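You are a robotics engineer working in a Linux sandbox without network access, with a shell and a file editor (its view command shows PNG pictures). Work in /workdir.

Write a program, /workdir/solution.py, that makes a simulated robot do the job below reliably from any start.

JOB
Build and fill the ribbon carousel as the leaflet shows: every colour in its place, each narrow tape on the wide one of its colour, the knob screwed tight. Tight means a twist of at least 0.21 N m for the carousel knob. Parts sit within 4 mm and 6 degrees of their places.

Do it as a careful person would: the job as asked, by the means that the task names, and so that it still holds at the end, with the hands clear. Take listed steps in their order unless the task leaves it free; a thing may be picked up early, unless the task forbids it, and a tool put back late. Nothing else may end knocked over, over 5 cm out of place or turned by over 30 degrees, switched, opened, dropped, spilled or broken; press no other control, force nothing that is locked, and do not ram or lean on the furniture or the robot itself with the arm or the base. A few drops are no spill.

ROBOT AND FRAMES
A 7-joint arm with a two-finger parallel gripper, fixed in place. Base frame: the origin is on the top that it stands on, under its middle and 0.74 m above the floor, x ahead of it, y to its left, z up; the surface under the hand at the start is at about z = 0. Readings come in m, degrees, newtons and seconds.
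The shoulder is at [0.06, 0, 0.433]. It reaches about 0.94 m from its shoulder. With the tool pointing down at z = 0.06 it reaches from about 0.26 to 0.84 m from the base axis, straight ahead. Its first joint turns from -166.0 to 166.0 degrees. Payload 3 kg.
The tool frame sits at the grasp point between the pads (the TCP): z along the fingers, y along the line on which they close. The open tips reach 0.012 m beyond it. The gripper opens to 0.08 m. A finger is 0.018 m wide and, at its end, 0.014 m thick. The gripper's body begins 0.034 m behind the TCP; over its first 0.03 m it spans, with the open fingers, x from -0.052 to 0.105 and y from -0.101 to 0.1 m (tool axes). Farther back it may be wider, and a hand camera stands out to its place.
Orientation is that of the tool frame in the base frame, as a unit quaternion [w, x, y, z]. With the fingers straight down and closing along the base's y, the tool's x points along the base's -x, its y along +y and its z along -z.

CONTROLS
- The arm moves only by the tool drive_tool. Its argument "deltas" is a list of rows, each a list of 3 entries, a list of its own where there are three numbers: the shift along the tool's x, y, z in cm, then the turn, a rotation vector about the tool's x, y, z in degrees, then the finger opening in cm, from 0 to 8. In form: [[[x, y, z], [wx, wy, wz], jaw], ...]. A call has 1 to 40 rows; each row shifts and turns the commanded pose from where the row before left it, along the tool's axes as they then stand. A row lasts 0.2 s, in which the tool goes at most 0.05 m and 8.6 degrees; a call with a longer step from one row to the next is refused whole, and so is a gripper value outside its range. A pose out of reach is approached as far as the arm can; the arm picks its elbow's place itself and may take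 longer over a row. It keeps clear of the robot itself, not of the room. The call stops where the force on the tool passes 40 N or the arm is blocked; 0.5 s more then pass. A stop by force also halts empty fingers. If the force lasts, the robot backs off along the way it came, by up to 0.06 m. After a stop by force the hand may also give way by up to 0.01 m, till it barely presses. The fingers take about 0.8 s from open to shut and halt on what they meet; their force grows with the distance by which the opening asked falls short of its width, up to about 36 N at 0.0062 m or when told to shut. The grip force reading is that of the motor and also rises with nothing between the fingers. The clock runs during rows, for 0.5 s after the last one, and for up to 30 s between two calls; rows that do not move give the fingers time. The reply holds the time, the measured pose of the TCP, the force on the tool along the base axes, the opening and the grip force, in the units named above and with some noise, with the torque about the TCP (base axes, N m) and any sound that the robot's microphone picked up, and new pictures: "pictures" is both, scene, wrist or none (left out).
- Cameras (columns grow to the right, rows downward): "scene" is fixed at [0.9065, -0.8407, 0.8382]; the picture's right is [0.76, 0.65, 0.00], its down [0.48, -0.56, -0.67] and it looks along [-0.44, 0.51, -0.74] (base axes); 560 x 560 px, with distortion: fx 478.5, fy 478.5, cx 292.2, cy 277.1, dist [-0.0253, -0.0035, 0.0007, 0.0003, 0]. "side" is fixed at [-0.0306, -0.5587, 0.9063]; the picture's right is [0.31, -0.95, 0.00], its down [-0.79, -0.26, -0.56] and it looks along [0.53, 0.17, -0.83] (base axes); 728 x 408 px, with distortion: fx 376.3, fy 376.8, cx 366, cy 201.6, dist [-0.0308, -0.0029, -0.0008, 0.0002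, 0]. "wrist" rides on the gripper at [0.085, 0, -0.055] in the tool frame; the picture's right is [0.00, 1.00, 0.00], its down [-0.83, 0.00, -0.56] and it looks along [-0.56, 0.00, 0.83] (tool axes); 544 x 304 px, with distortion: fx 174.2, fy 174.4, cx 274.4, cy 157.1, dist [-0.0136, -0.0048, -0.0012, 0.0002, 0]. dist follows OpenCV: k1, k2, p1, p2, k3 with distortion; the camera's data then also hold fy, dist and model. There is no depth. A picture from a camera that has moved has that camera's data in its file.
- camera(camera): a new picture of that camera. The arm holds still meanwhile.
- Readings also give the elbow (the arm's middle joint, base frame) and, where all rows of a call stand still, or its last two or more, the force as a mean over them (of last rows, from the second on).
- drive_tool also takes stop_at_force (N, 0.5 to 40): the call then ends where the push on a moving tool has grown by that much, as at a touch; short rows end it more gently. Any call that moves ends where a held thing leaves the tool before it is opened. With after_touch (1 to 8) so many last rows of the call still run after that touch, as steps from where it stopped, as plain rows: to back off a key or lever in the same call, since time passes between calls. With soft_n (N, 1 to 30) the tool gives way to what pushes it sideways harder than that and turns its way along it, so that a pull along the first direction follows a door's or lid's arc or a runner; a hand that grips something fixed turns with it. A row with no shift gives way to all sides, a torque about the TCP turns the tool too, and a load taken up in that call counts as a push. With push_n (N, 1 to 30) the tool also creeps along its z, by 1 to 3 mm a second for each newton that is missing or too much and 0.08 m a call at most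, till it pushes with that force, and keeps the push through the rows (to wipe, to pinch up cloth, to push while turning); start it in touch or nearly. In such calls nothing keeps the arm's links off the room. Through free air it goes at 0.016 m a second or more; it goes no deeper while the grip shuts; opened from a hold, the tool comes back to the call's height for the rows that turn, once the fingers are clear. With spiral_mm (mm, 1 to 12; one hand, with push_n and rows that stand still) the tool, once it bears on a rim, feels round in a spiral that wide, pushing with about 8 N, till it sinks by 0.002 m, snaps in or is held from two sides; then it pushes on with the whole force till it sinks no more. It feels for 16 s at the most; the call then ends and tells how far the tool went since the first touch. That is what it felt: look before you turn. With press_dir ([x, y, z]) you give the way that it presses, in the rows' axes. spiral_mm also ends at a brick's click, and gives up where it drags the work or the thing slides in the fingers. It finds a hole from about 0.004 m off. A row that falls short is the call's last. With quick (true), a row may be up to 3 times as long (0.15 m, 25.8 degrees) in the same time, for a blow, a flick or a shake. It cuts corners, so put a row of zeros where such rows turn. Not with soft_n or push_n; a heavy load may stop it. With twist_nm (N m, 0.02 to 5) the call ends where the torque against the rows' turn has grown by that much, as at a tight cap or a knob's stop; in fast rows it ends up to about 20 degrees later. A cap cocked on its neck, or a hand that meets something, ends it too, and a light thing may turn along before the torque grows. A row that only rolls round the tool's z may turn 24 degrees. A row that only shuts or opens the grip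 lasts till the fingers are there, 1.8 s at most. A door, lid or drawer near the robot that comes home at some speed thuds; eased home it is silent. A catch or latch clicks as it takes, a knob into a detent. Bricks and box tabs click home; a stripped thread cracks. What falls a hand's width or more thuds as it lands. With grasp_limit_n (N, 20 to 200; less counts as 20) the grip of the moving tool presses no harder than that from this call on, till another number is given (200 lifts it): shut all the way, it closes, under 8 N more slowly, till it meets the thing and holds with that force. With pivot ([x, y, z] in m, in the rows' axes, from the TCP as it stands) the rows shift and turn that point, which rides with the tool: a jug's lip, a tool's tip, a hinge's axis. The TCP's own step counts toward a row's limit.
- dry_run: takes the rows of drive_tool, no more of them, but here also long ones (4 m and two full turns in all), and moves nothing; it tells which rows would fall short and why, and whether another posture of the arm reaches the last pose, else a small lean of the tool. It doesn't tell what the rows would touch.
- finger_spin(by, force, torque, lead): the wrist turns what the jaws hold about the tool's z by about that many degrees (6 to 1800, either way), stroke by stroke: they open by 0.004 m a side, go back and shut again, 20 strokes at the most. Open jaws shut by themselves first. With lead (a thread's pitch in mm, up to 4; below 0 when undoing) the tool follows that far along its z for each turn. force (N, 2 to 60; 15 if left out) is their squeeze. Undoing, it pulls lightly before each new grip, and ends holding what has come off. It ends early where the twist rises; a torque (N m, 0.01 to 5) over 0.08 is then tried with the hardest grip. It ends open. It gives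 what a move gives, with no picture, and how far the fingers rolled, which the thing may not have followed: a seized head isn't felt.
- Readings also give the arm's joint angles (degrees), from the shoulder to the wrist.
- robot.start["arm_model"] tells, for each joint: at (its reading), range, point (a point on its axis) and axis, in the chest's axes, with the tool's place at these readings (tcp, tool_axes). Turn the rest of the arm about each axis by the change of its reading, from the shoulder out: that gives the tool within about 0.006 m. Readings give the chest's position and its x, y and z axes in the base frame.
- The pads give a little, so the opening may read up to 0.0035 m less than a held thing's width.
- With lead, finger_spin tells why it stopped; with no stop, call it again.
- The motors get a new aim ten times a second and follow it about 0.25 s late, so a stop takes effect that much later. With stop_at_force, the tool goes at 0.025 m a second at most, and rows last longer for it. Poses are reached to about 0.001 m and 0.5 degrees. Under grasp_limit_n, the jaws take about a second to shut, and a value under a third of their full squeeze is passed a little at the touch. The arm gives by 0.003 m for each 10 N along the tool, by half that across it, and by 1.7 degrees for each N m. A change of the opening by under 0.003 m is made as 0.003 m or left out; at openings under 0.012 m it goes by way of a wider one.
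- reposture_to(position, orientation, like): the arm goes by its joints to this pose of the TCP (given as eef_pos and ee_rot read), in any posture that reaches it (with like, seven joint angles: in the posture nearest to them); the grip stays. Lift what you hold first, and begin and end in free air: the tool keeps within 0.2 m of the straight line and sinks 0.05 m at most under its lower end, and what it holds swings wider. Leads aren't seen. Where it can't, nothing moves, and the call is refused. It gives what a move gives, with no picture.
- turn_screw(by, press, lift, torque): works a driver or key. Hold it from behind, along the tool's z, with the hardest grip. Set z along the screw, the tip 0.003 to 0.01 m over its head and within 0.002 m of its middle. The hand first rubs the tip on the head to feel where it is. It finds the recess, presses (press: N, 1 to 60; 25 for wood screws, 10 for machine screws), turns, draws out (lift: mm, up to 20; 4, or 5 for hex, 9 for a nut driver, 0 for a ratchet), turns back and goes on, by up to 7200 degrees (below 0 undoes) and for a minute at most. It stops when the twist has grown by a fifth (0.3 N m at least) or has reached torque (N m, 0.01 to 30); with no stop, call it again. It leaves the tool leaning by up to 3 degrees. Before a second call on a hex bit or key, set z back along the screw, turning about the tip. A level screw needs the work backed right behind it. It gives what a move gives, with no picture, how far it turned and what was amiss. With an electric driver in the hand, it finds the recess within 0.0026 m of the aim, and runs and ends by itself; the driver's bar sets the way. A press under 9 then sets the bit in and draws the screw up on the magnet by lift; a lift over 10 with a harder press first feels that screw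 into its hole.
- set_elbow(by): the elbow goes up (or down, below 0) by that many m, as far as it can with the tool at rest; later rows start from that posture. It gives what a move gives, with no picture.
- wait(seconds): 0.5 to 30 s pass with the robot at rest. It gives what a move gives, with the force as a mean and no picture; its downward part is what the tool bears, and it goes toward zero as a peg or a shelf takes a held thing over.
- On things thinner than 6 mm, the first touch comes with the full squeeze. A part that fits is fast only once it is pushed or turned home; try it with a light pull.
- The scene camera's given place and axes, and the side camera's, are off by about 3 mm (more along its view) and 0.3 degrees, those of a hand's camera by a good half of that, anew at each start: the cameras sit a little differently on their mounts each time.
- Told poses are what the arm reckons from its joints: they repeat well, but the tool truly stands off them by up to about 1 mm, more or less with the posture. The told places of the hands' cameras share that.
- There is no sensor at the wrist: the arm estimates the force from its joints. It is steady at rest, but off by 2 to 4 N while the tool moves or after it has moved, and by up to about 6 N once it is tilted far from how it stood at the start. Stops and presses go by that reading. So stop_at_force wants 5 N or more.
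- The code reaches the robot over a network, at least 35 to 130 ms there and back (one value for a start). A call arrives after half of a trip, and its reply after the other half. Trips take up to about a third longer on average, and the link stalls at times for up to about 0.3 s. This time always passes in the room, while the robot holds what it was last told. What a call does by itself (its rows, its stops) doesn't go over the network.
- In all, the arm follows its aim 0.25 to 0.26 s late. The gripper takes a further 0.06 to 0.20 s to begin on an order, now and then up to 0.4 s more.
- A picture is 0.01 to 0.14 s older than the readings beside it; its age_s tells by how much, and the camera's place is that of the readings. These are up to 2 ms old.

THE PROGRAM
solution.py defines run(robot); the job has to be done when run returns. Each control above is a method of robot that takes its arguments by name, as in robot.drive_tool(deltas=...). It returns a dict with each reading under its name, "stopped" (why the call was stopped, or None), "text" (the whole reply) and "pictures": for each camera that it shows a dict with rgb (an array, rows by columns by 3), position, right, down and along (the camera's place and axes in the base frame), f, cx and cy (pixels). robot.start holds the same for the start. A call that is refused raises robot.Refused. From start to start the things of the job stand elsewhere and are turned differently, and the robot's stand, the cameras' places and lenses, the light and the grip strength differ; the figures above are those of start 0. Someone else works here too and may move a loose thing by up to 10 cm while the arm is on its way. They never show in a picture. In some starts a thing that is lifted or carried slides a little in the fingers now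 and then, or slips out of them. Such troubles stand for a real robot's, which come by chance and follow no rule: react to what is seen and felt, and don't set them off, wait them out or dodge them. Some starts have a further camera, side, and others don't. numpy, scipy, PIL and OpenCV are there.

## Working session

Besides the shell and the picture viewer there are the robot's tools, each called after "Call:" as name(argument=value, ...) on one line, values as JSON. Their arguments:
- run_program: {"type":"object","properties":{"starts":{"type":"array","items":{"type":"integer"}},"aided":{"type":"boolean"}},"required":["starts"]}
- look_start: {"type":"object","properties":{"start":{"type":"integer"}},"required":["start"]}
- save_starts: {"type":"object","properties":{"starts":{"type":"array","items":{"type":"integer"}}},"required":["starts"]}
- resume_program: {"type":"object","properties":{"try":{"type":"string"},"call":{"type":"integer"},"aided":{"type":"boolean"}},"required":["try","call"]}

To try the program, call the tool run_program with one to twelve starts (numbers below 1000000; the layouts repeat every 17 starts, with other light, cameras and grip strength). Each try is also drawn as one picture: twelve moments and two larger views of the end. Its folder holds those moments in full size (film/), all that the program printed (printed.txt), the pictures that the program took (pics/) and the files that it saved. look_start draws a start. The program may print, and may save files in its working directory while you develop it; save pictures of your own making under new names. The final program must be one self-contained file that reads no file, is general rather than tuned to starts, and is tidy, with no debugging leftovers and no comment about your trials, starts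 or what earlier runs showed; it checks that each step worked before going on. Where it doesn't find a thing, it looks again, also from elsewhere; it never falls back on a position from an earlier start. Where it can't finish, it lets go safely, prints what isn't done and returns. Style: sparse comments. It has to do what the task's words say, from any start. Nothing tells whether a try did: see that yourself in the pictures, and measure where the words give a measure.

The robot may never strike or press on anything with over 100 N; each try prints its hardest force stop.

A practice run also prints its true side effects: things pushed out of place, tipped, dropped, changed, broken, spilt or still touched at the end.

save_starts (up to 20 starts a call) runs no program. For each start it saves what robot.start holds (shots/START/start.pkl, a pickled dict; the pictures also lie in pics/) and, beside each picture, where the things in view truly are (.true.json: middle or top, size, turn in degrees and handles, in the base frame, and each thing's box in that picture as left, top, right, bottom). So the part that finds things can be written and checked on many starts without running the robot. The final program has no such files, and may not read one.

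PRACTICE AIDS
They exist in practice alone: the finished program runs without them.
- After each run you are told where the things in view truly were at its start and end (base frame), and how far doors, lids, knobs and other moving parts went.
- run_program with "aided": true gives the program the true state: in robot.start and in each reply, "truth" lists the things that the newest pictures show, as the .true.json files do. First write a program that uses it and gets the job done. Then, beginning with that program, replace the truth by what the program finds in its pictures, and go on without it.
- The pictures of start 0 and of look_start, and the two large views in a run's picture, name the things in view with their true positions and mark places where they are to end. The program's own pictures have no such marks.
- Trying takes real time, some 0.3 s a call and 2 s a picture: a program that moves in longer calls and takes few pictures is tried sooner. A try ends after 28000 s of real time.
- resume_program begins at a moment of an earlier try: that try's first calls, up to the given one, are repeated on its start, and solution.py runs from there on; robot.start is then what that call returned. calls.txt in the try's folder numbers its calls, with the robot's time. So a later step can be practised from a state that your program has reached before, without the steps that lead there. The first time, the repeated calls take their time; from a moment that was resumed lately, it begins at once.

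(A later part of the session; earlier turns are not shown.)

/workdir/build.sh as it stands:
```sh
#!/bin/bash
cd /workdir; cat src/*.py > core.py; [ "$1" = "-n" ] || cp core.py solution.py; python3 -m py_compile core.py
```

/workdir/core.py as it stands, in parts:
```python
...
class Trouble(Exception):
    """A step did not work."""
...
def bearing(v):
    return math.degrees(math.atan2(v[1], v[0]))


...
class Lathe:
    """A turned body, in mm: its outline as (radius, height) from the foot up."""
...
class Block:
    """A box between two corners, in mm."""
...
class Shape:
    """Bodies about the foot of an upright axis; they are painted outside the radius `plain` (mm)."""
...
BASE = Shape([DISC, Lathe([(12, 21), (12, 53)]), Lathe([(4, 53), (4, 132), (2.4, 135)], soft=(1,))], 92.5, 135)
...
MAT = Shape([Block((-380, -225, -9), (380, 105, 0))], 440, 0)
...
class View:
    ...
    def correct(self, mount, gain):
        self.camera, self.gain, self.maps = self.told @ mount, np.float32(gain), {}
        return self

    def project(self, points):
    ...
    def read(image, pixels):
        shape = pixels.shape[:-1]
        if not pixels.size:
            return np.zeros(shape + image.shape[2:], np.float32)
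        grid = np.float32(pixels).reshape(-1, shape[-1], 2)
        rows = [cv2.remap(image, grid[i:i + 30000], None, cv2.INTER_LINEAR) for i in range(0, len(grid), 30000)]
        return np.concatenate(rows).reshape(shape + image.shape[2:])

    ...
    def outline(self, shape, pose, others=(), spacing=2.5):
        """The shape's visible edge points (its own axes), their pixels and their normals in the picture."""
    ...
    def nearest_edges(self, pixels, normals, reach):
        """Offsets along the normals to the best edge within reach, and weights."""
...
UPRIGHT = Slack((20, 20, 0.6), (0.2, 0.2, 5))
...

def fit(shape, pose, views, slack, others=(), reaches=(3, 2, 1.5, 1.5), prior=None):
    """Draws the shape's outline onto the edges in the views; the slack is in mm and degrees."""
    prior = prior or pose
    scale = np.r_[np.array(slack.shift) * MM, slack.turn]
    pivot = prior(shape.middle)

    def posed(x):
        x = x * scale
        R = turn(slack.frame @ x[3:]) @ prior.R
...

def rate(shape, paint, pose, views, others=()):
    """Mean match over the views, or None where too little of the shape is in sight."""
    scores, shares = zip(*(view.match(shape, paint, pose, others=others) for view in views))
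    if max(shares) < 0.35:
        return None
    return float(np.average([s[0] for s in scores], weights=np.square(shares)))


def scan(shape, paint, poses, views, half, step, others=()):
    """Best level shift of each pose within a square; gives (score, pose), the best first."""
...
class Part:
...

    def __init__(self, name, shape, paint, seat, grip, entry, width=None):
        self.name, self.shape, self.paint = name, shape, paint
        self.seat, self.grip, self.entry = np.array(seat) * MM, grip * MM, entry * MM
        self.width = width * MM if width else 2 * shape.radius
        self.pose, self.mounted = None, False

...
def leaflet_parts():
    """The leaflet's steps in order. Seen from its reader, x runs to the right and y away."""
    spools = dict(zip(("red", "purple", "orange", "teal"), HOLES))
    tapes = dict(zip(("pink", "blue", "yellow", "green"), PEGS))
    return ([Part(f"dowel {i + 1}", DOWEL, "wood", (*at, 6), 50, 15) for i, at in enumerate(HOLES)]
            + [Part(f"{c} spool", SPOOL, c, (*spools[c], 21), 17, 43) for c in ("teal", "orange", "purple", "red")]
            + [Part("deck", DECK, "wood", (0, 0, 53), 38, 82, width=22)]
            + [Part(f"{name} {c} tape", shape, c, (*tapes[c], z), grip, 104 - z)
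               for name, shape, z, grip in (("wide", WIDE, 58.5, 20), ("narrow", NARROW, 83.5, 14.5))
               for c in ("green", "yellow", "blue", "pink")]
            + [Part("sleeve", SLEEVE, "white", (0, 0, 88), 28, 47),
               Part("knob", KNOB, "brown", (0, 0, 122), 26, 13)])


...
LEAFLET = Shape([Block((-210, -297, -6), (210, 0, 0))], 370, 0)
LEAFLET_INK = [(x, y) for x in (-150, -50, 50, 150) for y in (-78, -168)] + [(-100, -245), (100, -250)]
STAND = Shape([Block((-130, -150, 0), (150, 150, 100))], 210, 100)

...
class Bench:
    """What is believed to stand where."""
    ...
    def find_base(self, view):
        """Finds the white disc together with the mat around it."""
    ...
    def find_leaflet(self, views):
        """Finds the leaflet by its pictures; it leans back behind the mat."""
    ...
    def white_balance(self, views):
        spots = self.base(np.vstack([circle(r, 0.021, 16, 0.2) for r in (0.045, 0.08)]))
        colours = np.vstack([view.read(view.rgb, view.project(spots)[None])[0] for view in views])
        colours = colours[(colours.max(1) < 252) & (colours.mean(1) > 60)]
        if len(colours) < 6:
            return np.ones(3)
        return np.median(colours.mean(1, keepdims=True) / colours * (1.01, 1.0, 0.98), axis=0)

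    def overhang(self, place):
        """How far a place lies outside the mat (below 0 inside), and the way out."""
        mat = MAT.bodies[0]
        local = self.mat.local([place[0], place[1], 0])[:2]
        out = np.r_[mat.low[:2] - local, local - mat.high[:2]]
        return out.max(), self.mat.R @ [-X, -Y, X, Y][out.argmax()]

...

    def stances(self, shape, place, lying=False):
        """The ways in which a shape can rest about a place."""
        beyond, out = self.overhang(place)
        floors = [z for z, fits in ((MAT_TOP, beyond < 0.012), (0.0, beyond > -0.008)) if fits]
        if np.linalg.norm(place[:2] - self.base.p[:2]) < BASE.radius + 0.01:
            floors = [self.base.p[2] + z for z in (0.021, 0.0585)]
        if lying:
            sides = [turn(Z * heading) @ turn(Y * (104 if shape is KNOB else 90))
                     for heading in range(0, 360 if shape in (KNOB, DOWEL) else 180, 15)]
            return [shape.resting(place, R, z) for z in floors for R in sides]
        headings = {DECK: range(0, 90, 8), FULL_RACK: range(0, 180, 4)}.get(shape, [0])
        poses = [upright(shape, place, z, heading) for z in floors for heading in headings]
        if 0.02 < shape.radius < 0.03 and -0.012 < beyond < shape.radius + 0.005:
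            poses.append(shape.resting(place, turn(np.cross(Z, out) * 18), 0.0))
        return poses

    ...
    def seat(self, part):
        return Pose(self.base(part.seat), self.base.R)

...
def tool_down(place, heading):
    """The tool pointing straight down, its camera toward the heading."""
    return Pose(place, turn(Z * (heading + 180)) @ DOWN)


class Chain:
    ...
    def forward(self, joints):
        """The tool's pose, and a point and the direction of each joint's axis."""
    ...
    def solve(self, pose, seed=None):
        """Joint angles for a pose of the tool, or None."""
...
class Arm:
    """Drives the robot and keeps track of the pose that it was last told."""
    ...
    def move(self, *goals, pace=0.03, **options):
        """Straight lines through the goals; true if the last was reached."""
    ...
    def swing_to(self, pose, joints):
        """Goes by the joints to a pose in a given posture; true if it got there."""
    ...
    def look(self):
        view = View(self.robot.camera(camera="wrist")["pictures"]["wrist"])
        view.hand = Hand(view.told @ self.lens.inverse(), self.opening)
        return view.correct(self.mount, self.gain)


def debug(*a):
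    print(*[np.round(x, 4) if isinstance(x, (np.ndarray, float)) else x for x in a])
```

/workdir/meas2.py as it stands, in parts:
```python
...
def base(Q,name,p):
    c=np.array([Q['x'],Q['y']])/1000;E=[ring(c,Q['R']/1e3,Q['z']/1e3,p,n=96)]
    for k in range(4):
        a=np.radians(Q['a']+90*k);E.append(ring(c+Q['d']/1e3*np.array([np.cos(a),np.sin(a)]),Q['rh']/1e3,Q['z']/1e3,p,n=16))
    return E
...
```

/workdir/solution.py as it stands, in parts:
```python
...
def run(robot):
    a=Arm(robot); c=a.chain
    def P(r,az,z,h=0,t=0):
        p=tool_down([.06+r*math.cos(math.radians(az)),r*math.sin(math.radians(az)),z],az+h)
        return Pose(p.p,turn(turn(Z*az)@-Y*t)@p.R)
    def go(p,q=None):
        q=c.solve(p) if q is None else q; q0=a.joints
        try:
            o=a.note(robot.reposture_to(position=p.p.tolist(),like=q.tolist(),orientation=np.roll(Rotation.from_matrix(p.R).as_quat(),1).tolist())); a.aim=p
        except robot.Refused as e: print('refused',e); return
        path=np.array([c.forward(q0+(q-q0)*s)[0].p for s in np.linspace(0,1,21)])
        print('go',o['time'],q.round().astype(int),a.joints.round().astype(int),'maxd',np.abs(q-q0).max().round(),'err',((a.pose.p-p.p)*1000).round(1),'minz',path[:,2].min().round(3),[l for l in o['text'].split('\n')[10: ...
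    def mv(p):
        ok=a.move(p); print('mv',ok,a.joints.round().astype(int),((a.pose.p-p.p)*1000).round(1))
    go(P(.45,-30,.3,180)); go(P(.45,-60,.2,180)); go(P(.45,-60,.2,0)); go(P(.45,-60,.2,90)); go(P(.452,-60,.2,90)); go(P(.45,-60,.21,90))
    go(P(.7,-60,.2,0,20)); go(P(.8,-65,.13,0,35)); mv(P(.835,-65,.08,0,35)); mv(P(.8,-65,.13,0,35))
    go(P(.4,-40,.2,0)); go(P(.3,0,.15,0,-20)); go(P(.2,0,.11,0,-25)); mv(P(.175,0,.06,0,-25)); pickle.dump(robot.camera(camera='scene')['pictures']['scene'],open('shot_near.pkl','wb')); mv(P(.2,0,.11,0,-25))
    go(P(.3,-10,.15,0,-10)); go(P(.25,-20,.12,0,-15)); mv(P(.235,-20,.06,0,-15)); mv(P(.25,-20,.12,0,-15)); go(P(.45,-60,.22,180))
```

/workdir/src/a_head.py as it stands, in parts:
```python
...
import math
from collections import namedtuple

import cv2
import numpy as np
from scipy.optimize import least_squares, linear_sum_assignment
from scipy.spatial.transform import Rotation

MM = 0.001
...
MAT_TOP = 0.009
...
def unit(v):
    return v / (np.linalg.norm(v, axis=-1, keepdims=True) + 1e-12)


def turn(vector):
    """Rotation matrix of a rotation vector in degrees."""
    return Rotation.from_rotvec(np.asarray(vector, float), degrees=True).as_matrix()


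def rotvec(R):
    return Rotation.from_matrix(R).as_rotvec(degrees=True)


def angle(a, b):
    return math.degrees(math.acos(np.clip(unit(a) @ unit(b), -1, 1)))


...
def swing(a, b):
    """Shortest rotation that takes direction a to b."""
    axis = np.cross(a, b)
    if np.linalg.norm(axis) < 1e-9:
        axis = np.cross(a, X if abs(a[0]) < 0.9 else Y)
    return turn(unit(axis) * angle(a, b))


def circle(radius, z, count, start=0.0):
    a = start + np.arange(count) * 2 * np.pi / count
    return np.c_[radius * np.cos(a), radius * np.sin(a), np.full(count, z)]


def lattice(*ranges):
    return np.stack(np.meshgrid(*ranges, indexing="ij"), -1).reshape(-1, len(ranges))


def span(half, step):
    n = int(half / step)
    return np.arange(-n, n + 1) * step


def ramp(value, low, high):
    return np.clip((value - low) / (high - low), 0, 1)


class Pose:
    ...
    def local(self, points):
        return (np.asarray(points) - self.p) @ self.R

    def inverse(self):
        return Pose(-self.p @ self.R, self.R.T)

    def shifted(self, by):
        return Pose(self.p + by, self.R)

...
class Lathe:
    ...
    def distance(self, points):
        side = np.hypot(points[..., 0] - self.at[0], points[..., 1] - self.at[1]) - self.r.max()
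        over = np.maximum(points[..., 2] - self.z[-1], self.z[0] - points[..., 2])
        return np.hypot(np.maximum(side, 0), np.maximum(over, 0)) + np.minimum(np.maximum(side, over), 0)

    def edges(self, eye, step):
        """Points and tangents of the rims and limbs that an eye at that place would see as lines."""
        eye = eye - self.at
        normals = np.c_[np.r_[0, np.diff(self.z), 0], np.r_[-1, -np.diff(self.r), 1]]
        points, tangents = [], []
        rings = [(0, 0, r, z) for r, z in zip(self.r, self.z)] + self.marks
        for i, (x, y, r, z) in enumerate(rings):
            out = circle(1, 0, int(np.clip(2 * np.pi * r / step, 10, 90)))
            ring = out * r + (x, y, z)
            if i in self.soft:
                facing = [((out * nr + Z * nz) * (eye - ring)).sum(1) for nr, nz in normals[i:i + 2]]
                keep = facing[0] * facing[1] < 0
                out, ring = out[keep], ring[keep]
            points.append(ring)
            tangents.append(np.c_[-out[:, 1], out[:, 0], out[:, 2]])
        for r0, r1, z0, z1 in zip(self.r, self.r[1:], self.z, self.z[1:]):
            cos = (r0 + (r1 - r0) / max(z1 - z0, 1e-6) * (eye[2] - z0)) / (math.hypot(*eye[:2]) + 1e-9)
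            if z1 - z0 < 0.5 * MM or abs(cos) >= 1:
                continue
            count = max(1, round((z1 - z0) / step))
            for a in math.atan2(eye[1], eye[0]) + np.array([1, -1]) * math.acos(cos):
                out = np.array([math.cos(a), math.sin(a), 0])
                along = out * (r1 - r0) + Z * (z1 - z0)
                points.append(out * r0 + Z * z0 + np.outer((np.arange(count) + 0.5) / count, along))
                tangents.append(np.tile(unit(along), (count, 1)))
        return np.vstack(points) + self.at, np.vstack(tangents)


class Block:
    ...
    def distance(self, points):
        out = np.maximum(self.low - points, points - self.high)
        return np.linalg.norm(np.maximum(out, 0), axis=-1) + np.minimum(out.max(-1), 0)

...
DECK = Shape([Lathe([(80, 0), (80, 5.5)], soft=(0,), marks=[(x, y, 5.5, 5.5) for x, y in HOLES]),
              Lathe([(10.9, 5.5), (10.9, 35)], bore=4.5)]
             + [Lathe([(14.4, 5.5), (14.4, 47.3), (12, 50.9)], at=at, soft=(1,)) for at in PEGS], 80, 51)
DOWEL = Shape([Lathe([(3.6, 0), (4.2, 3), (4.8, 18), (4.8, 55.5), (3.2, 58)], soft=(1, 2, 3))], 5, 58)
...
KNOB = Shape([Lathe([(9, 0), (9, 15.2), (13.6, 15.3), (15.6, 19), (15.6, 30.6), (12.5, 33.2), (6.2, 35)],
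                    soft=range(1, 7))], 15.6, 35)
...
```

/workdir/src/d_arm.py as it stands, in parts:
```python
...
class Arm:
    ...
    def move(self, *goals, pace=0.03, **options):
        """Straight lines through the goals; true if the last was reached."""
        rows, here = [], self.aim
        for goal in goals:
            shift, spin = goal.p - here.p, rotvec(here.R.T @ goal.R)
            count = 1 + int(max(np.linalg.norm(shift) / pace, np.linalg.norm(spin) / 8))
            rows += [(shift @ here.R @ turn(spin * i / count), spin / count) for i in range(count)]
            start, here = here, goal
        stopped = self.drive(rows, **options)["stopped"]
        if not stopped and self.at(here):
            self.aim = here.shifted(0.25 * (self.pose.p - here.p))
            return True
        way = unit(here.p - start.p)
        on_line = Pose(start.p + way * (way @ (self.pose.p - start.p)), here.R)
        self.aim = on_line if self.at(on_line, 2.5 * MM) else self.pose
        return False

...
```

Call:
run_program(starts=[10])

```text
start 10: the program crashed; ended at 26 s after 9 calls; force stops 0; side effects: none; picture: runs/008_start10/film.png
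truly, at the start (base frame, m): spool dowel middle [0.428, -0.457, 0.038], turned 90.0 degrees; ribbon spool middle [0.253, -0.538, 0.022], turned 16.0 degrees; spool dowel middle [0.428, -0.412, 0.038], turned 90.0 degrees; ribbon spool middle [0.465, -0.169, 0.022], turned -71.0 degrees; spool dowel middle [0.428, -0.367, 0.038], turned 90.0 degrees; ribbon spool middle [0.218, -0.24, 0.022], turned 90.0 degrees; spool dowel middle [0.428, -0.322, 0.038], turned 90.0 degrees; ribbon spool middle [0.486, -0.62, 0.022], turned 34.0 degrees; carousel deck middle [0.253, -0.68, 0.035], turned 90.0 degrees; wide washi tape roll middle [0.479, -0.327, 0.022], turned -42.0 degrees; narrow washi tape roll middle [0.401, -0.548, 0.017], turned 140.0 degrees; wide washi tape roll middle [0.506, -0.48, 0.018], turned 137.0 degrees; narrow washi tape roll middle [0.218, -0.16, 0.017], turned 90.0 degrees; wide washi tape roll middle [0.352, -0.173, 0.022], turned 148.0 degrees; narrow washi tape roll middle [0.28, -0.107, 0.017], turned 177.0 degrees; wide washi tape roll middle [0.216, 0.0, 0.019], turned 15.0 degrees
truly, at the end (base frame, m): spool dowel middle [0.428, -0.457, 0.038], turned 90.0 degrees; ribbon spool middle [0.253, -0.538, 0.022], turned 16.0 degrees; spool dowel middle [0.428, -0.412, 0.038], turned 90.0 degrees; ribbon spool middle [0.465, -0.169, 0.022], turned -71.0 degrees; spool dowel middle [0.428, -0.367, 0.038], turned 90.0 degrees; ribbon spool middle [0.218, -0.24, 0.022], turned 90.0 degrees; spool dowel middle [0.428, -0.322, 0.038], turned 90.0 degrees; ribbon spool middle [0.486, -0.62, 0.022], turned 34.0 degrees; carousel deck middle [0.253, -0.68, 0.035], turned 90.0 degrees; wide washi tape roll middle [0.479, -0.327, 0.022], turned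 -42.0 degrees; narrow washi tape roll middle [0.401, -0.548, 0.017], turned 140.0 degrees; wide washi tape roll middle [0.506, -0.48, 0.018], turned 137.0 degrees; narrow washi tape roll middle [0.218, -0.16, 0.017], turned 90.0 degrees; wide washi tape roll middle [0.352, -0.173, 0.022], turned 148.0 degrees; narrow washi tape roll middle [0.28, -0.107, 0.017], turned 177.0 degrees; wide washi tape roll middle [0.216, 0.0, 0.019], turned 15.0 degrees
go 2.2 [-30  -5   0 146   0  39   0] [-29  -4  -1 146   0  39   0] maxd 48.0 err [-0.1  0.3 -0.5] minz 0.3 []
go 3.8 [-60  10   0 147   0  23   0] [-60  10   0 147   1  23  -1] maxd 31.0 err [-0.   0.2  0.1] minz 0.2 []
go 8.8 [ -60   10    0  147    0   23 -180] [ -60   10    0  147    0   23 -180] maxd 179.0 err [-0.   0.  -0.4] minz 0.2 []
go 15.9 [-60  10   0 147   0  23  90] [-56  10  -4 147   1  23  89] maxd 270.0 err [ 0.3  0.  -0.2] minz 0.199 []
go 16.7 [-60  10   0 147   0  23  90] [-56  11  -4 147   1  23  89] maxd 4.0 err [-0.4 -0.3 -0.3] minz 0.2 []
go 17.6 [-60   9   0 147   0  24  90] [-55   9  -4 147   1  24  89] maxd 4.0 err [ 0.1 -0.4  0.4] minz 0.199 []
go 24.6 [ -60   38    0  107    0   15 -180] [ -62   38    1  107   -3   15 -178] maxd 269.0 err [ 0.3 -0.3 -0.1] minz 0.2 []
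go 26.1 [ -65   61    0   83    0    1 -180] [ -66   62    1   82   -4    1 -177] maxd 24.0 err [-0.2 -0.5 -0.4] minz 0.13 []
Traceback (most recent call last):
  File "solution.py", line 19, in run
    go(P(.7,-60,.2,0,20)); go(P(.8,-65,.13,0,35)); mv(P(.835,-65,.08,0,35)); mv(P(.8,-65,.13,0,35))
                                                   ~~^^^^^^^^^^^^^^^^^^^^^^
  File "solution.py", line 17, in mv
    ok=a.move(p); print('mv',ok,a.joints.round().astype(int),((a.pose.p-p.p)*1000).round(1))
  File "/workdir/core.py", line 753, in move
    stopped = self.drive(rows, **options)["stopped"]
              ~~~~~~~~~~^^^^^^^^^^^^^^^^^
  File "/workdir/core.py", line 742, in drive
    return self.note(self.robot.drive_tool(deltas=[[[*map(float, shift * 100)], [*map(float, spin)], self.jaw * 100]
                     ~~~~~~~~~~~~~~~~~~~~~^^^^^^^^^^^^^^^^^^^^^^^^^^^^^^^^^^^^^^^^^^^^^^^^^^^^^^^^^^^^^^^^^^^^^^^^^^
Refused: row 1 steps farther than a row can; nothing moved
```

```bash
cd /workdir && sed -i 's|rows += \[(shift @ here.R @ turn(spin \* i / count), spin / count)|rows += [(shift @ here.R @ turn(spin * i / count) / count, spin / count)|' src/d_arm.py && ./build.sh -n && sed -i 's/go(P(.45,-30,.3,180)); go(P(.45,-60,.2,180)); go(P(.45,-60,.2,0)); go(P(.45,-60,.2,90)); go(P(.452,-60,.2,90)); go(P(.45,-60,.21,90))/go(P(.45,-50,.3,0))/' solution.py
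```

```text
(no output)
```

Call:
run_program(starts=[10])

```text
start 10: the program ran to its end; ended at 29 s after 16 calls; force stops 0; side effects: none; picture: runs/009_start10/film.png
truly, at the start (base frame, m): spool dowel middle [0.428, -0.457, 0.038], turned 90.0 degrees; ribbon spool middle [0.253, -0.538, 0.022], turned 16.0 degrees; spool dowel middle [0.428, -0.412, 0.038], turned 90.0 degrees; ribbon spool middle [0.465, -0.169, 0.022], turned -71.0 degrees; spool dowel middle [0.428, -0.367, 0.038], turned 90.0 degrees; ribbon spool middle [0.218, -0.24, 0.022], turned 90.0 degrees; spool dowel middle [0.428, -0.322, 0.038], turned 90.0 degrees; ribbon spool middle [0.486, -0.62, 0.022], turned 34.0 degrees; carousel deck middle [0.253, -0.68, 0.035], turned 90.0 degrees; wide washi tape roll middle [0.479, -0.327, 0.022], turned -42.0 degrees; narrow washi tape roll middle [0.401, -0.548, 0.017], turned 140.0 degrees; wide washi tape roll middle [0.506, -0.48, 0.018], turned 137.0 degrees; narrow washi tape roll middle [0.218, -0.16, 0.017], turned 90.0 degrees; wide washi tape roll middle [0.352, -0.173, 0.022], turned 148.0 degrees; narrow washi tape roll middle [0.28, -0.107, 0.017], turned 177.0 degrees; wide washi tape roll middle [0.216, 0.0, 0.019], turned 15.0 degrees
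truly, at the end (base frame, m): spool dowel middle [0.428, -0.457, 0.038], turned 90.0 degrees; ribbon spool middle [0.253, -0.538, 0.022], turned 15.0 degrees; spool dowel middle [0.428, -0.412, 0.038], turned 90.0 degrees; ribbon spool middle [0.465, -0.169, 0.022], turned -71.0 degrees; spool dowel middle [0.428, -0.367, 0.038], turned 90.0 degrees; ribbon spool middle [0.218, -0.24, 0.022], turned 90.0 degrees; spool dowel middle [0.428, -0.322, 0.038], turned 90.0 degrees; ribbon spool middle [0.486, -0.62, 0.022], turned 34.0 degrees; carousel deck middle [0.253, -0.68, 0.035], turned 90.0 degrees; wide washi tape roll middle [0.479, -0.327, 0.022], turned -42.0 degrees; narrow washi tape roll middle [0.401, -0.548, 0.017], turned 140.0 degrees; wide washi tape roll middle [0.506, -0.48, 0.018], turned 137.0 degrees; narrow washi tape roll middle [0.218, -0.16, 0.017], turned 90.0 degrees; wide washi tape roll middle [0.352, -0.173, 0.022], turned 148.0 degrees; narrow washi tape roll middle [0.28, -0.107, 0.017], turned 177.0 degrees; wide washi tape roll middle [0.262, 0.036, 0.013], turned 14.0 degrees
go 4.9 [ -50   -5    0  146    0   39 -180] [ -47   -4   -3  146    0   39 -180] maxd 173.0 err [-0.1  0.  -0.6] minz 0.3 []
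go 6.9 [ -60   38    0  107    0   15 -180] [ -60   38    0  107    0   15 -180] maxd 42.0 err [-0.  -0.2  0.1] minz 0.2 []
go 8.3 [ -65   61    0   83    0    1 -180] [ -65   61    0   83   -2    1 -179] maxd 24.0 err [0.  0.3 0.1] minz 0.13 []
mv True [ -66   76    1   62   -2    7 -178] [ 0.2 -0.   0.5]
mv True [ -66   62    1   83   -4    1 -177] [-0.4  0.2 -0.9]
go 13.6 [ -40    4    0  156    0   19 -180] [ -41    4    1  156   -1   20 -179] maxd 73.0 err [ 0.2  0.3 -0.1] minz 0.13 []
go 15.7 [   0    8    0  160    0   32 -180] [   0    8    0  160    0   32 -180] maxd 41.0 err [-0.6  0.7 -0.1] minz 0.15 []
go 16.8 [   0   13    0  171    0   21 -180] [  -1   13    1  171   -1   21 -179] maxd 11.0 err [-0.2  0.1  0.1] minz 0.11 []
mv True [   0   27    0  170    0    8 -180] [-0.4 -0.2 -0.2]
mv True [   0   13    0  171    0   21 -180] [-0.4 -0.6 -0.4]
go 20.2 [ -10    6    0  166    0   18 -180] [  -6    6   -3  166    1   18 -181] maxd 10.0 err [ 0.1 -0.1  0.2] minz 0.11 []
go 21.3 [ -20   11    0  170    0   14 -180] [ -20   11    0  170    0   14 -180] maxd 13.0 err [ 0.3 -0.1 -0.4] minz 0.12 []
mv True [ -20   27    0  167   -1    1 -179] [-0.4  0.1  0.4]
mv True [ -21   11    1  170   -2   14 -179] [-0.3  0.7 -0.1]
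go 28.7 [-60   7   0 147   0  26   0] [-59   7  -1 147   0  26   0] maxd 179.0 err [ 0.3  0.4 -0.3] minz 0.12 []
```

```bash
cd /workdir && python3 - <<'E'
import re
s=open('src/a_head.py').read()
s=s.replace('''from collections import namedtuple
''','''from collections import namedtuple
from functools import cached_property
''').replace('''from scipy.optimize import least_squares, linear_sum_assignment
''','''from scipy.optimize import linear_sum_assignment
from scipy.sparse.csgraph import dijkstra
''')
s=s.replace('''    def edges(self, eye, step):
        """Points and tangents of the rims''','''    def skin(self):
        rings = [(np.interp(z, self.z, self.r), z) for z in np.linspace(*self.z[[0, -1]], 2 + int(np.ptp(self.z) / 0.008))]
        rings += [(r, self.z[-1]) for r in np.arange(self.r[-1] - 0.008, 0, -0.008)]
        return np.vstack([circle(r, z, int(np.clip(r / MM, 8, 72))) for r, z in rings]) + self.at

    def edges(self, eye, step):
        """Points and tangents of the rims''')
s=s.replace('''    def edges(self, eye, step):
        points, tangents = [], []
        for k in (0, 1):''','''    def skin(self):
        step = max(0.006, (self.high - self.low).max() / 32)
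        xs, ys = (np.linspace(a, b, 2 + int((b - a) / step)) for a, b in zip(self.low[:2], self.high[:2]))
        return lattice(xs, ys, self.high[2:])

    def edges(self, eye, step):
        points, tangents = [], []
        for k in (0, 1):''')
s=s.replace('''    def edges(self, eye, step):
        parts = [body''','''    @cached_property
    def skin(self):
        return np.vstack([body.skin() for body in self.bodies])

    def edges(self, eye, step):
        parts = [body''')
open('src/a_head.py','w').write(s)
E
cat > src/e_plan.py <<'E'

# ---------------------------------------------------------------- planning

# Boxes of the hand for y >= 0, in mm of the tool frame; the finger's count from its pad.
FINGER = np.array([[(-9.5, 0, -8), (9.5, 15, 12)], [(-10.5, 0, -20), (10.5, 21, -8)],
                   [(-10.5, 0, -34), (10.5, 27, -20)]]) * MM
PALM = np.array([[(-22, -1, -50), (22, 102, -34)], [(-31, -1, -110), (31, 102, -50)],
                 [(-52, -1, -110), (-20, 17, -56)], [(20, -1, -100), (70, 16, -50)],
                 [(68, -1, -80), (108, 16, -40)], [(-50, -1, -260), (50, 50, -110)]]) * MM
CORNERS = lattice((0, 1), (0, 1), (0, 1))
LINK_RADIUS = 0.075
STAND_OFF = 0.075
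BERTH = 0.02

Held = namedtuple("Held", "part pose")
Plan = namedtuple("Plan", "cost tool ready joints")


def hand_boxes(opening):
    boxes = np.concatenate([FINGER + Y * opening / 2, PALM])
    boxes[len(FINGER):, 0, 1] = -boxes[len(FINGER):, 1, 1]
    return boxes


def room(tool, opening, cloud, held=None, enough=0.03):
    """Least distance from the hand, and what it holds, to a cloud of points."""
    points = tool.local(cloud)
    points = points[(np.abs(points[:, :2]) < 0.11 + enough).all(1)]
    least = enough
    if held:
        shape = held.part.shape
        own = held.pose.local(points)
        least = shape.distance(own[np.linalg.norm(own - shape.middle, axis=1) < shape.size + enough]).min(initial=least)
    points[:, 1] = np.abs(points[:, 1])
    points = points[points[:, 2] < 0.012 + enough]
    for low, high in hand_boxes(opening):
        least = np.linalg.norm(np.maximum(np.maximum(low - points, points - high), 0), axis=1).min(initial=least)
    return least


def cheapest(options, assess):
    """The best plan among (least cost, option) pairs; `assess` gives a plan with the further cost, or None."""
    best = None
    for cost, option in sorted(options, key=lambda item: item[0]):
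        if best and cost >= best.cost - 0.05:
            break
        plan = assess(option, best.cost - cost if best else np.inf)
        if plan and (not best or cost + plan.cost < best.cost):
            best = plan._replace(cost=cost + plan.cost)
    return best


class Planner:
    """Chooses grasps, places and ways that keep the hand and the arm off everything on the bench."""

    def __init__(self, bench, arm):
        self.bench, self.arm, self.chain = bench, arm, arm.chain

    def headroom(self, tool, opening):
        boxes = hand_boxes(opening)
        corners = (boxes[:, None, 0] + CORNERS * (boxes[:, None, 1] - boxes[:, None, 0])).reshape(-1, 3)
        corners = tool(np.vstack([corners, corners * (1, -1, 1)]))
        return (corners[:, 2] - MAT_TOP * (self.bench.overhang(corners) < 0.004)).min()

    def arm_room(self, joints):
        """Least distance from the forearm and the wrist to the leaflet."""
        points = self.chain.forward(joints)[1][[3, 4, 6]]
        along = np.linspace(0, 1, 8)[:, None, None]
        spine = (points[:-1] + along * np.diff(points, axis=0)).reshape(-1, 3)
        return LEAFLET.distance(self.bench.leaflet.local(spine)).min() - LINK_RADIUS

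    def postures(self, tool, ready):
        """Plan for working at `tool`, coming from `ready`; None if the arm can't do both in one posture."""
        there = self.chain.solve(tool)
        joints = None if there is None else self.chain.solve(ready, there)
        if joints is None or np.abs(joints - there).max() > 50 or min(map(self.arm_room, (there, joints))) < 0.01:
            return None
        turning = np.abs(joints - self.arm.joints).max() / 500
        return Plan(max(map(self.chain.strain, (there, joints))) + turning, tool, ready, joints)

    def holds(self, part):
        """Ways to take a part by its sides, as (cost, tool pose)."""
        shape, pose = part.shape, part.pose
        lying = abs(pose.axis[2]) < 0.6
        for end in (1, -1) if part.reversible else (1,):
            axis = end * pose.axis
            if axis[2] < -0.6 or (axis[2] < -0.3 and part.reversible):
                continue
            height = min(part.grip, 0.6 * shape.height) if lying and shape is not KNOB else part.grip
            centre = pose(shape.middle) + axis * (height - shape.height / 2)
            level = unit(np.cross(Z, axis)) if axis[2] < 0.995 else unit(np.cross(axis, X))
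            for spin in (0, 180) if lying else range(0, 360, 10):
                closing = turn(axis * spin) @ level
                for lean in (-55, -45, 45, 55) if lying else (0, -10, 10, -18, 18, -25, 25, -30, 30, -35, 35, -40, 40):
                    ahead = turn(closing * lean) @ -axis
                    R = np.c_[np.cross(closing, ahead), closing, ahead]
                    for back in range(0, 19, 3) if lying else (0, 3, 6) if shape is not DECK else (0,):
                        yield abs(lean) / 15 + back / 3, Pose(centre - ahead * back * MM, R)

    def grasp(self, part, like=None):
        """The best way to take a part, with what it will cost to mount it from that hold."""
        cloud = self.bench.cloud(part, near=part.pose.p)
        own = part.pose(part.shape.skin)
        onward = {}

        def assess(tool, budget):
            if self.headroom(tool, part.jaw) < 1.2 * MM or room(tool, part.jaw, own) < 3 * MM:
                return None
            free = min(room(tool.shifted(-tool.axis * back), part.jaw, cloud) for back in (0, 0.02, 0.045))
            cost = 5 * ramp(free, 0.013, 0.002) ** 2
            if free < 1.5 * MM or cost > budget:
                return None
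            plan = self.postures(tool, tool.shifted(-tool.axis * STAND_OFF))
            if plan is None or plan.cost + cost > budget:
                return None
            held = in_hand(part, tool)
            key = tuple(np.round(np.r_[held.pose.p / 0.002, held.pose.R[:, ::2].ravel() * 12]))
            if key not in onward:
                mounting = self.berth(held, self.bench.seat(part), part.entry)
                onward[key] = min(mounting.cost, 6) if mounting else 6 if part.shape is not DOWEL else 20
            return plan._replace(cost=plan.cost + cost + onward[key])

        def change(tool):
            return 1.5 * ramp(np.linalg.norm(rotvec(tool.R @ like.R.T)), 3, 10) if like else 0.0

        return cheapest([(cost + change(tool), tool) for cost, tool in self.holds(part)], assess)

    def berth(self, held, target, entry, like=None):
        """The best way to bring the held part down onto a target pose."""
        part = held.part
        mounting = np.allclose(target.p, self.bench.seat(part).p, atol=0.005)
        if mounting and part.shape is KNOB and angle(held.pose.axis, -Z) > 4:
            return None
        cloud = self.bench.cloud(part, near=target.p)
        drop = Z * part.drop * mounting

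        def assess(tool, budget):
            free = room(tool.shifted(drop), part.width + 0.008, cloud) + 0.006 * (part.drop > 0)
            cost = 4 * ramp(free, 0.012, 0.002) ** 2
            if free < 2 * MM or cost > budget or self.headroom(tool, part.width) < 0.5 * MM:
                return None
            plan = self.postures(tool, tool.shifted(Z * (entry + BERTH)))
            return plan and plan._replace(cost=plan.cost + cost)

        options = []
        for heading in range(0, 360, 90 if part.shape is DECK and mounting else 10):
            tool = Pose(target.p, target.R @ turn(Z * heading)) @ held.pose.inverse()
            outward = unit(tool.R[:2, 0]) @ unit((target.p - self.bench.base.p)[:2]) if part.seat[:2].any() else 1.0
            change = 1.5 * ramp(np.linalg.norm(rotvec(tool.R @ like.R.T)), 6, 12) if like else 0.0
            options.append((0.3 * (1 - outward) + change, tool))
        return cheapest(options, assess)

    def parking(self, held):
        """A plan to stand the held part on a free spot of the mat."""
        shape = held.part.shape
        cloud = self.bench.cloud(held.part)
        cloud = cloud[cloud[:, 2] < 0.15]
        options = []
        for place in self.bench.mat(lattice(span(0.35, 0.025), np.arange(-0.2, 0.09, 0.02), [0.0])):
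            free = np.linalg.norm(cloud[:, :2] - place[:2], axis=1).min() - shape.radius
            reach = np.linalg.norm((place - self.chain.shoulder)[:2])
            if free > 0.012 and self.bench.overhang(place) < -shape.radius - 0.005:
                options.append((3 * ramp(free, 0.05, 0.012) + 20 * max(abs(reach - 0.52) - 0.14, 0)
                                + 2 * np.linalg.norm(place - self.arm.pose.p), Pose(place, self.bench.mat.R)))
        return cheapest(sorted(options, key=lambda item: item[0])[:25],
                        lambda target, _: self.berth(held, target, 0.05))

    def vantage(self, place, heading, held=None):
        """A free pose with the tool pointing down, as near to the one asked as the arm can manage."""
        cloud = self.bench.cloud(held and held.part)
        inward = unit((self.chain.shoulder - place) * (1, 1, 0))

        def assess(tool, _):
            return self.postures(tool, tool) if room(tool, self.arm.jaw, cloud, held) > 0.024 else None

        return cheapest([(abs(spin) / 25 + abs(pull) / 0.05 + up / 0.04,
                          tool_down(place + inward * pull + Z * up, heading + spin))
                         for spin in (0, -20, 20, -45, 45, -90, 90) for pull in (0, 0.04, -0.04, 0.09, -0.09, 0.16, 0.25)
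                         for up in (0, 0.04, 0.1)], assess)

    def route(self, goal, held=None):
        """Postures to pass through on the way to the goal posture, or None."""
        cloud = self.bench.cloud(held and held.part)
        opening = max(self.arm.jaw, self.arm.opening)

        def free(joints):
            tool = self.chain.forward(joints)[0]
            low = min(self.headroom(tool, opening), (tool @ held.pose)(held.part.shape.skin)[:, 2].min() if held else 1)
            return min(room(tool, opening, cloud, held), self.arm_room(joints), low / 3)

        def passable(i, j):
            a, b = (self.chain.forward(nodes[k])[0].p for k in (i, j))
            length = np.linalg.norm(a - b) + 0.11 * np.radians(np.abs(nodes[i] - nodes[j]).max())
            shares = np.linspace(0, 1, 3 + int(length / 0.015))[1:-1]
            for share in sorted(shares, key=lambda s: abs(s - 0.5) % 0.25):
                need = min(0.018, spare[i] - 0.003 + 0.1 * share * length, spare[j] - 0.003 + 0.1 * (1 - share) * length)
                if free(nodes[i] + share * (nodes[j] - nodes[i])) < need:
                    return False
            return True

        nodes = [self.arm.joints, goal]
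        spare = list(map(free, nodes))
        if passable(0, 1):
            return [goal]
        for seed in (nodes[0], goal, (nodes[0] + goal) / 2):
            tool = self.chain.forward(seed)[0]
            out = unit((tool.p - self.chain.shoulder) * (1, 1, 0))
            for up, pull in lattice((0.025, 0.06, 0.11, 0.18, 0.27), (0, -0.08, 0.08, 0.2)):
                joints = self.chain.solve(tool.shifted(Z * up + out * pull), seed)
                if joints is not None and np.abs(joints - seed).max() < 70 and free(joints) > 0.02:
                    nodes.append(joints)
                    spare.append(0.021)
        places = np.array([self.chain.forward(joints)[0].p for joints in nodes])
        costs = (0.7 + np.abs(np.array(nodes)[:, None] - nodes).max(2) / 40 + 6 * places[:, 2]
                 + 3 * np.linalg.norm(places[:, None] - places, axis=2))
        costs[0, 1], checked = np.inf, set()
        while True:
            before = dijkstra(costs, indices=0, return_predecessors=True)[1]
            if before[1] < 0:
                return None
            way = [1]
            while way[0]:
                way.insert(0, before[way[0]])
            for leg in zip(way, way[1:]):
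                if leg not in checked and not passable(*leg):
                    costs[leg] = np.inf
                    break
                checked.add(leg)
            else:
                return [nodes[i] for i in way[1:]]


def in_hand(part, tool):
    """How a part sits once the pads have centred and squared it."""
    pose = tool.inverse() @ part.pose
    middle, axis = pose(part.shape.middle) * (1, 0, 1), unit(pose.axis * (1, 0, 1))
    R = swing(pose.axis, axis) @ pose.R
    if part.shape is not DECK:
        axis = -axis if part.reversible and axis[2] > 0 else axis
        R = np.c_[np.cross(Y, axis), Y, axis]
    return Held(part, Pose(middle - R @ part.shape.middle, R))
E
```

```text
(no output)
```

```bash
cd /workdir && python3 - <<'E'
s=open('src/b_see.py').read()
a=s.index('def fit(shape');b=s.index('def rate(')
s=s[:a]+'''def adjust(shape, posed, x, views, others, reaches):
    """Draws an outline onto the edges in the views. `posed(x, view)` is its pose; x is in units of its doubt."""
    basis = np.eye(len(x))
    for reach in reaches:
        rows, errors, weights = [], [], []
        for view in views:
            points, pixels, normals = view.outline(shape, posed(x, view), others)
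            if len(points) >= 6:
                offset, weight = view.nearest_edges(pixels, normals, reach)
                nudged = [view.project(posed(x + 1e-3 * e, view)(points)) for e in basis]
                rows.append(((np.array(nudged) - pixels) * normals).sum(2).T / 1e-3)
                errors.append(offset)
                weights.append(weight)
        if not rows:
            break
        J, error, weight = np.vstack(rows), np.concatenate(errors), np.concatenate(weights)
        step = np.zeros(len(x))
        for softness in (1, 0.5, 0.3, 0.3):
            w = weight / (1 + ((error - J @ step) / (softness * reach)) ** 2)
            step = np.linalg.solve(J.T @ (J * w[:, None]) + basis, J.T @ (w * error) - x)
        x = x + step
    return x


def fit(shape, pose, views, slack, others=(), reaches=(3, 2, 1.5, 1.5), prior=None):
    """The pose near the given one that the views bear out best; the slack is in mm and degrees."""
    prior = prior or pose
    scale = np.r_[np.array(slack.shift) * MM, slack.turn]
    pivot = prior(shape.middle)

    def posed(x, _=None):
        R = turn(slack.frame @ (x * scale)[3:]) @ prior.R
        return Pose(pivot + slack.frame @ (x * scale)[:3] - R @ shape.middle, R)

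    x = np.r_[(pose(shape.middle) - pivot) @ slack.frame, rotvec(pose.R @ prior.R.T) @ slack.frame] / scale
    return posed(adjust(shape, posed, x, views, others, reaches))


def calibrate(shape, pose, views):
    """How the wrist camera sits off its told place, and the true pose of an upright shape seen from several sides."""
    def mount(x):
        return Pose(x[:3] * 2 * MM, turn(x[3:6] * 0.3))

    def placed(x):
        return Pose(pose.p + x[6:9] * (20, 20, 0.1) * MM, turn(Z * x[9] * 5) @ pose.R)

    def posed(x, view):
        return view.told @ mount(x).inverse() @ view.told.inverse() @ placed(x)

    x = adjust(shape, posed, np.zeros(10), views, (), (5, 4, 3, 2, 1.5, 1.5))
    return mount(x), placed(x)


'''+s[b:]
open('src/b_see.py','w').write(s)

s=open('src/c_world.py').read()
s=s.replace('''    def __init__(self, name, shape, paint, seat, grip, entry, width=None):
        self.name, self.shape, self.paint = name, shape, paint
        self.seat, self.grip, self.entry = np.array(seat) * MM, grip * MM, entry * MM
        self.width = width * MM if width else 2 * shape.radius
''','''    def __init__(self, name, shape, paint, seat, grip, entry, width=None, drop=0.0):
        self.name, self.shape, self.paint = name, shape, paint
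        self.seat, self.grip, self.entry, self.drop = np.array(seat) * MM, grip * MM, entry * MM, drop * MM
        self.width = width * MM if width else 2 * shape.radius
        self.jaw = self.width + 0.014
''').replace('''82, width=22)]''','''82, width=22, drop=13)]''')
s=s.replace('''STAND = Shape([Block((-130, -150, 0), (150, 150, 100))], 210, 100)''','''STAND = Shape([Block((-200, -150, 0), (152, 250, 102)), Lathe([(85, 100), (85, 330)], at=(60, 0))], 320, 330)''')
a=s.index('    def overhang');b=s.index('    def stances')
s=s[:a]+'''    def overhang(self, points):
        """How far points lie outside the mat (below 0: inside)."""
        mat, local = MAT.bodies[0], self.mat.local(points)[..., :2]
        return np.maximum(mat.low[:2] - local, local - mat.high[:2]).max(-1)

'''+s[b:]
s=s.replace('''        beyond, out = self.overhang(place)
''','''        beyond = self.overhang(place)
        out = unit(self.overhang(place + 1e-4 * np.eye(3)) - beyond)
''')
s=s.rstrip()+'''

    def cloud(self, without=None, near=None):
        """Points on the outside of all things but one part."""
        things = self.things(without) + [(LEAFLET, self.leaflet), (STAND, Pose())]
        points = np.vstack([pose(shape.skin) for shape, pose in things])
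        return points if near is None else points[np.linalg.norm(points - near, axis=1) < 0.36]
'''
open('src/c_world.py','w').write(s)
E
cat > src/f_job.py <<'E'

# ---------------------------------------------------------------- the job

class Job:
    def __init__(self, robot):
        self.robot, self.arm, self.bench = robot, Arm(robot), Bench()
        self.planner = Planner(self.bench, self.arm)
        self.held = None

    def travel(self, plan):
        """Goes to where a plan begins."""
        if plan is None:
            raise Trouble("no pose of the arm serves")
        for _ in range(3):
            route = self.planner.route(plan.joints, self.held)
            if route is None:
                raise Trouble("no free way")
            poses = [self.arm.chain.forward(joints)[0] for joints in route[:-1]] + [plan.ready]
            debug("route", len(route), np.array([p.p for p in poses]).round(3).tolist(), plan.joints.round())
            for pose, joints in zip(poses, route):
                arrived = self.arm.swing_to(pose, joints)
                self.check_hold()
                if not arrived:
                    self.arm.move(self.arm.aim.shifted(Z * 0.03))
                    break
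            else:
                return
        raise Trouble("the arm did not get through")

    def check_hold(self):
        if self.held and self.arm.opening < self.held.part.width - 0.005:
            raise Trouble(f"the {self.held.part.name} left the fingers")

    def view_from(self, place, heading):
        self.travel(self.planner.vantage(place, heading, self.held))
        return self.arm.look()

    def find_kit(self):
        """Finds the base, the mat and the leaflet, swinging the arm out of the way if it hides them."""
        arm, pictures = self.arm, self.robot.start["pictures"]
        azimuth = bearing(arm.pose.p - arm.chain.shoulder)
        for heading in (azimuth, 0, -55, 55, None):
            for view in map(View, pictures.values()):
                if self.bench.find_base(view):
                    self.bench.find_leaflet([view])
                    return
            if heading is not None:
                arm.move(arm.aim.shifted(Z * (0.45 - arm.aim.p[2])))
                pose = tool_down(turn(Z * heading) @ (0.45, 0, 0.45), heading + 180)
                arm.swing_to(pose, arm.chain.solve(pose))
                pictures = {name: self.robot.camera(camera=name)["pictures"][name] for name in pictures}
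        raise Trouble("the carousel's base is not to be seen")

    def calibrate(self):
        """Looks at the base from three sides, which tells its place and how the wrist camera sits."""
        arm, bench = self.arm, self.bench
        azimuth = bearing(bench.base.p - arm.chain.shoulder)
        rough, views = bench.base, []
        for side in (110, -150, -30):
            views.append(self.view_from(bench.base.p + Z * 0.19, azimuth + side))
            found = scan(BASE, None, [bench.base], views[-1:], 0.045, 0.003)
            bench.base = fit(BASE, found[0][1], views[-1:], UPRIGHT)
        arm.mount, bench.base = calibrate(BASE, bench.base, views)
        arm.gain = bench.white_balance([view.correct(arm.mount, arm.gain) for view in views])
        views = [view.correct(arm.mount, arm.gain) for view in views]
        bench.mat, bench.leaflet = (pose.shifted(bench.base.p - rough.p) for pose in (bench.mat, bench.leaflet))
        debug("calibrated", arm.mount.p * 1000, rotvec(arm.mount.R), bench.base.p, (bench.base.p - rough.p) * 1000,
              [round(rate(BASE, None, bench.base, [v]), 2) for v in views], arm.gain)
        return views

    def survey(self):
        """Pictures of the whole mat."""
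        mat = self.bench.mat
        return [self.view_from(mat((x, -0.15, 0.2)), bearing(-mat.R[:, 1])) for x in (-0.24, 0, 0.24)]
E
./build.sh -n && cat > solution.py <<'E'
import sys; sys.path.insert(0,'/workdir')
from core import *
import pickle
def run(robot):
    j=Job(robot); j.find_kit(); v=j.calibrate(); v+=j.survey()
    for x in v: x.maps={}; 
    pickle.dump((v,j.bench.base,j.bench.mat,j.bench.leaflet),open('survey.pkl','wb'))
E
```

```text
(no output)
```

Call:
run_program(starts=[1,3])

```text
start 1: the program ran to its end; ended at 33 s after 12 calls; force stops 0; side effects: none; picture: runs/010_start1/film.png
truly, at the start (base frame, m): spool dowel middle [0.428, -0.458, 0.038], turned 90.0 degrees; ribbon spool middle [0.218, -0.54, 0.022], turned 90.0 degrees; spool dowel middle [0.428, -0.413, 0.038], turned 90.0 degrees; ribbon spool middle [0.308, -0.24, 0.022], turned 90.0 degrees; spool dowel middle [0.428, -0.368, 0.038], turned 90.0 degrees; ribbon spool middle [0.228, -0.213, 0.022], turned -37.0 degrees; spool dowel middle [0.428, -0.323, 0.038], turned 90.0 degrees; ribbon spool middle [0.507, -0.506, 0.019], turned -66.0 degrees; carousel deck middle [0.253, -0.68, 0.035], turned 90.0 degrees; wide washi tape roll middle [0.483, -0.181, 0.022], turned -120.0 degrees; narrow washi tape roll middle [0.485, -0.386, 0.017], turned 142.0 degrees; wide washi tape roll middle [0.383, -0.566, 0.022], turned 175.0 degrees; narrow washi tape roll middle [0.374, -0.04, 0.017], turned -162.0 degrees; wide washi tape roll middle [0.479, -0.088, 0.022], turned 151.0 degrees; narrow washi tape roll middle [0.337, -0.167, 0.017], turned 131.0 degrees; wide washi tape roll middle [0.429, -0.262, 0.022], turned -113.0 degrees
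truly, at the end (base frame, m): spool dowel middle [0.428, -0.458, 0.038], turned 90.0 degrees; ribbon spool middle [0.218, -0.54, 0.022], turned 90.0 degrees; spool dowel middle [0.428, -0.413, 0.038], turned 90.0 degrees; ribbon spool middle [0.308, -0.24, 0.022], turned 90.0 degrees; spool dowel middle [0.428, -0.368, 0.038], turned 90.0 degrees; ribbon spool middle [0.228, -0.213, 0.022], turned -37.0 degrees; spool dowel middle [0.428, -0.323, 0.038], turned 90.0 degrees; ribbon spool middle [0.507, -0.506, 0.019], turned -66.0 degrees; carousel deck middle [0.253, -0.68, 0.035], turned 90.0 degrees; wide washi tape roll middle [0.483, -0.181, 0.022], turned -120.0 degrees; narrow washi tape roll middle [0.485, -0.386, 0.017], turned 142.0 degrees; wide washi tape roll middle [0.383, -0.566, 0.022], turned 175.0 degrees; narrow washi tape roll middle [0.374, -0.04, 0.017], turned -162.0 degrees; wide washi tape roll middle [0.479, -0.088, 0.022], turned 151.0 degrees; narrow washi tape roll middle [0.337, -0.167, 0.017], turned 131.0 degrees; wide washi tape roll middle [0.429, -0.262, 0.022], turned -113.0 degrees
route 1 [[0.271, -0.393, 0.199]] [-62.  10.  -0. 148.  -0.  22.  70.]
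route 1 [[0.272, -0.388, 0.201]] [-61.   9.  -0. 148.  -0.  22. -30.]
route 1 [[0.271, -0.39, 0.202]] [ -62.    9.   -0.  148.   -0.   23. -150.]
calibrated [0.3515 0.212  0.3838] [-0.1408  0.1515  0.1062] [ 0.2724 -0.3894  0.0123] [1.2774 3.6293 3.3239] [0.67, 0.7, 0.63] [0.8804 0.974  1.1855]
route 1 [[0.42, -0.634, 0.212]] [-43.  50. -23.  80.  21.  54. 109.]
route 1 [[0.421, -0.394, 0.212]] [  1.  28. -47. 129.  35.  37. 109.]
route 1 [[0.422, -0.154, 0.212]] [ -23.    1.   -0.  158.   -0.   21. -183.]

start 3: the program ran to its end; ended at 21 s after 12 calls; force stops 0; side effects: none; picture: runs/010_start3/film.png
truly, at the start (base frame, m): spool dowel middle [0.545, -0.06, 0.038], turned 45.0 degrees; ribbon spool middle [0.355, -0.007, 0.022], turned -144.0 degrees; spool dowel middle [0.577, -0.029, 0.038], turned 45.0 degrees; ribbon spool middle [0.781, 0.089, 0.022], turned 113.0 degrees; spool dowel middle [0.608, 0.003, 0.038], turned 45.0 degrees; ribbon spool middle [0.579, 0.197, 0.022], turned -124.0 degrees; spool dowel middle [0.64, 0.035, 0.038], turned 45.0 degrees; ribbon spool middle [0.68, 0.0, 0.022], turned -162.0 degrees; carousel deck middle [0.264, -0.094, 0.035], turned 45.0 degrees; wide washi tape roll middle [0.706, 0.294, 0.022], turned -4.0 degrees; narrow washi tape roll middle [0.496, -0.165, 0.017], turned -89.0 degrees; wide washi tape roll middle [0.442, -0.108, 0.022], turned 71.0 degrees; narrow washi tape roll middle [0.65, 0.435, 0.014], turned 122.0 degrees; wide washi tape roll middle [0.559, 0.284, 0.022], turned -66.0 degrees; narrow washi tape roll middle [0.737, 0.202, 0.017], turned -93.0 degrees; wide washi tape roll middle [0.567, -0.122, 0.022], turned -61.0 degrees
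truly, at the end (base frame, m): spool dowel middle [0.545, -0.06, 0.038], turned 45.0 degrees; ribbon spool middle [0.355, -0.007, 0.022], turned -144.0 degrees; spool dowel middle [0.577, -0.029, 0.038], turned 45.0 degrees; ribbon spool middle [0.781, 0.089, 0.022], turned 113.0 degrees; spool dowel middle [0.608, 0.003, 0.038], turned 45.0 degrees; ribbon spool middle [0.579, 0.197, 0.022], turned -124.0 degrees; spool dowel middle [0.64, 0.035, 0.038], turned 45.0 degrees; ribbon spool middle [0.68, 0.0, 0.022], turned -162.0 degrees; carousel deck middle [0.264, -0.094, 0.035], turned 45.0 degrees; wide washi tape roll middle [0.706, 0.294, 0.022], turned -4.0 degrees; narrow washi tape roll middle [0.496, -0.165, 0.017], turned -89.0 degrees; wide washi tape roll middle [0.442, -0.108, 0.022], turned 71.0 degrees; narrow washi tape roll middle [0.65, 0.435, 0.014], turned 122.0 degrees; wide washi tape roll middle [0.559, 0.284, 0.022], turned -66.0 degrees; narrow washi tape roll middle [0.737, 0.202, 0.017], turned -93.0 degrees; wide washi tape roll middle [0.567, -0.122, 0.022], turned -61.0 degrees
route 1 [[0.466, 0.095, 0.199]] [ 13.   7.  -0. 153.   0.  20.  70.]
route 1 [[0.479, 0.098, 0.199]] [ 13.   8.  -0. 151.   0.  21. -30.]
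route 1 [[0.482, 0.094, 0.2]] [  13.    8.   -0.  150.    0.   21. -151.]
calibrated [1.4714 0.992  1.0477] [-0.2468  0.2217  0.0628] [0.4823 0.0975 0.01  ] [16.0309  2.389   0.9874] [0.73, 0.68, 0.66] [1.0381 1.0009 0.9526]
route 1 [[0.417, -0.174, 0.21]] [ -26.    2.   -0.  157.    0.   21. -160.]
route 1 [[0.589, -0.006, 0.21]] [  -1.   18.   -0.  132.   -0.   30. -135.]
route 1 [[0.761, 0.162, 0.21]] [  13.   45.   -0.   84.   -0.   51. -121.]
```

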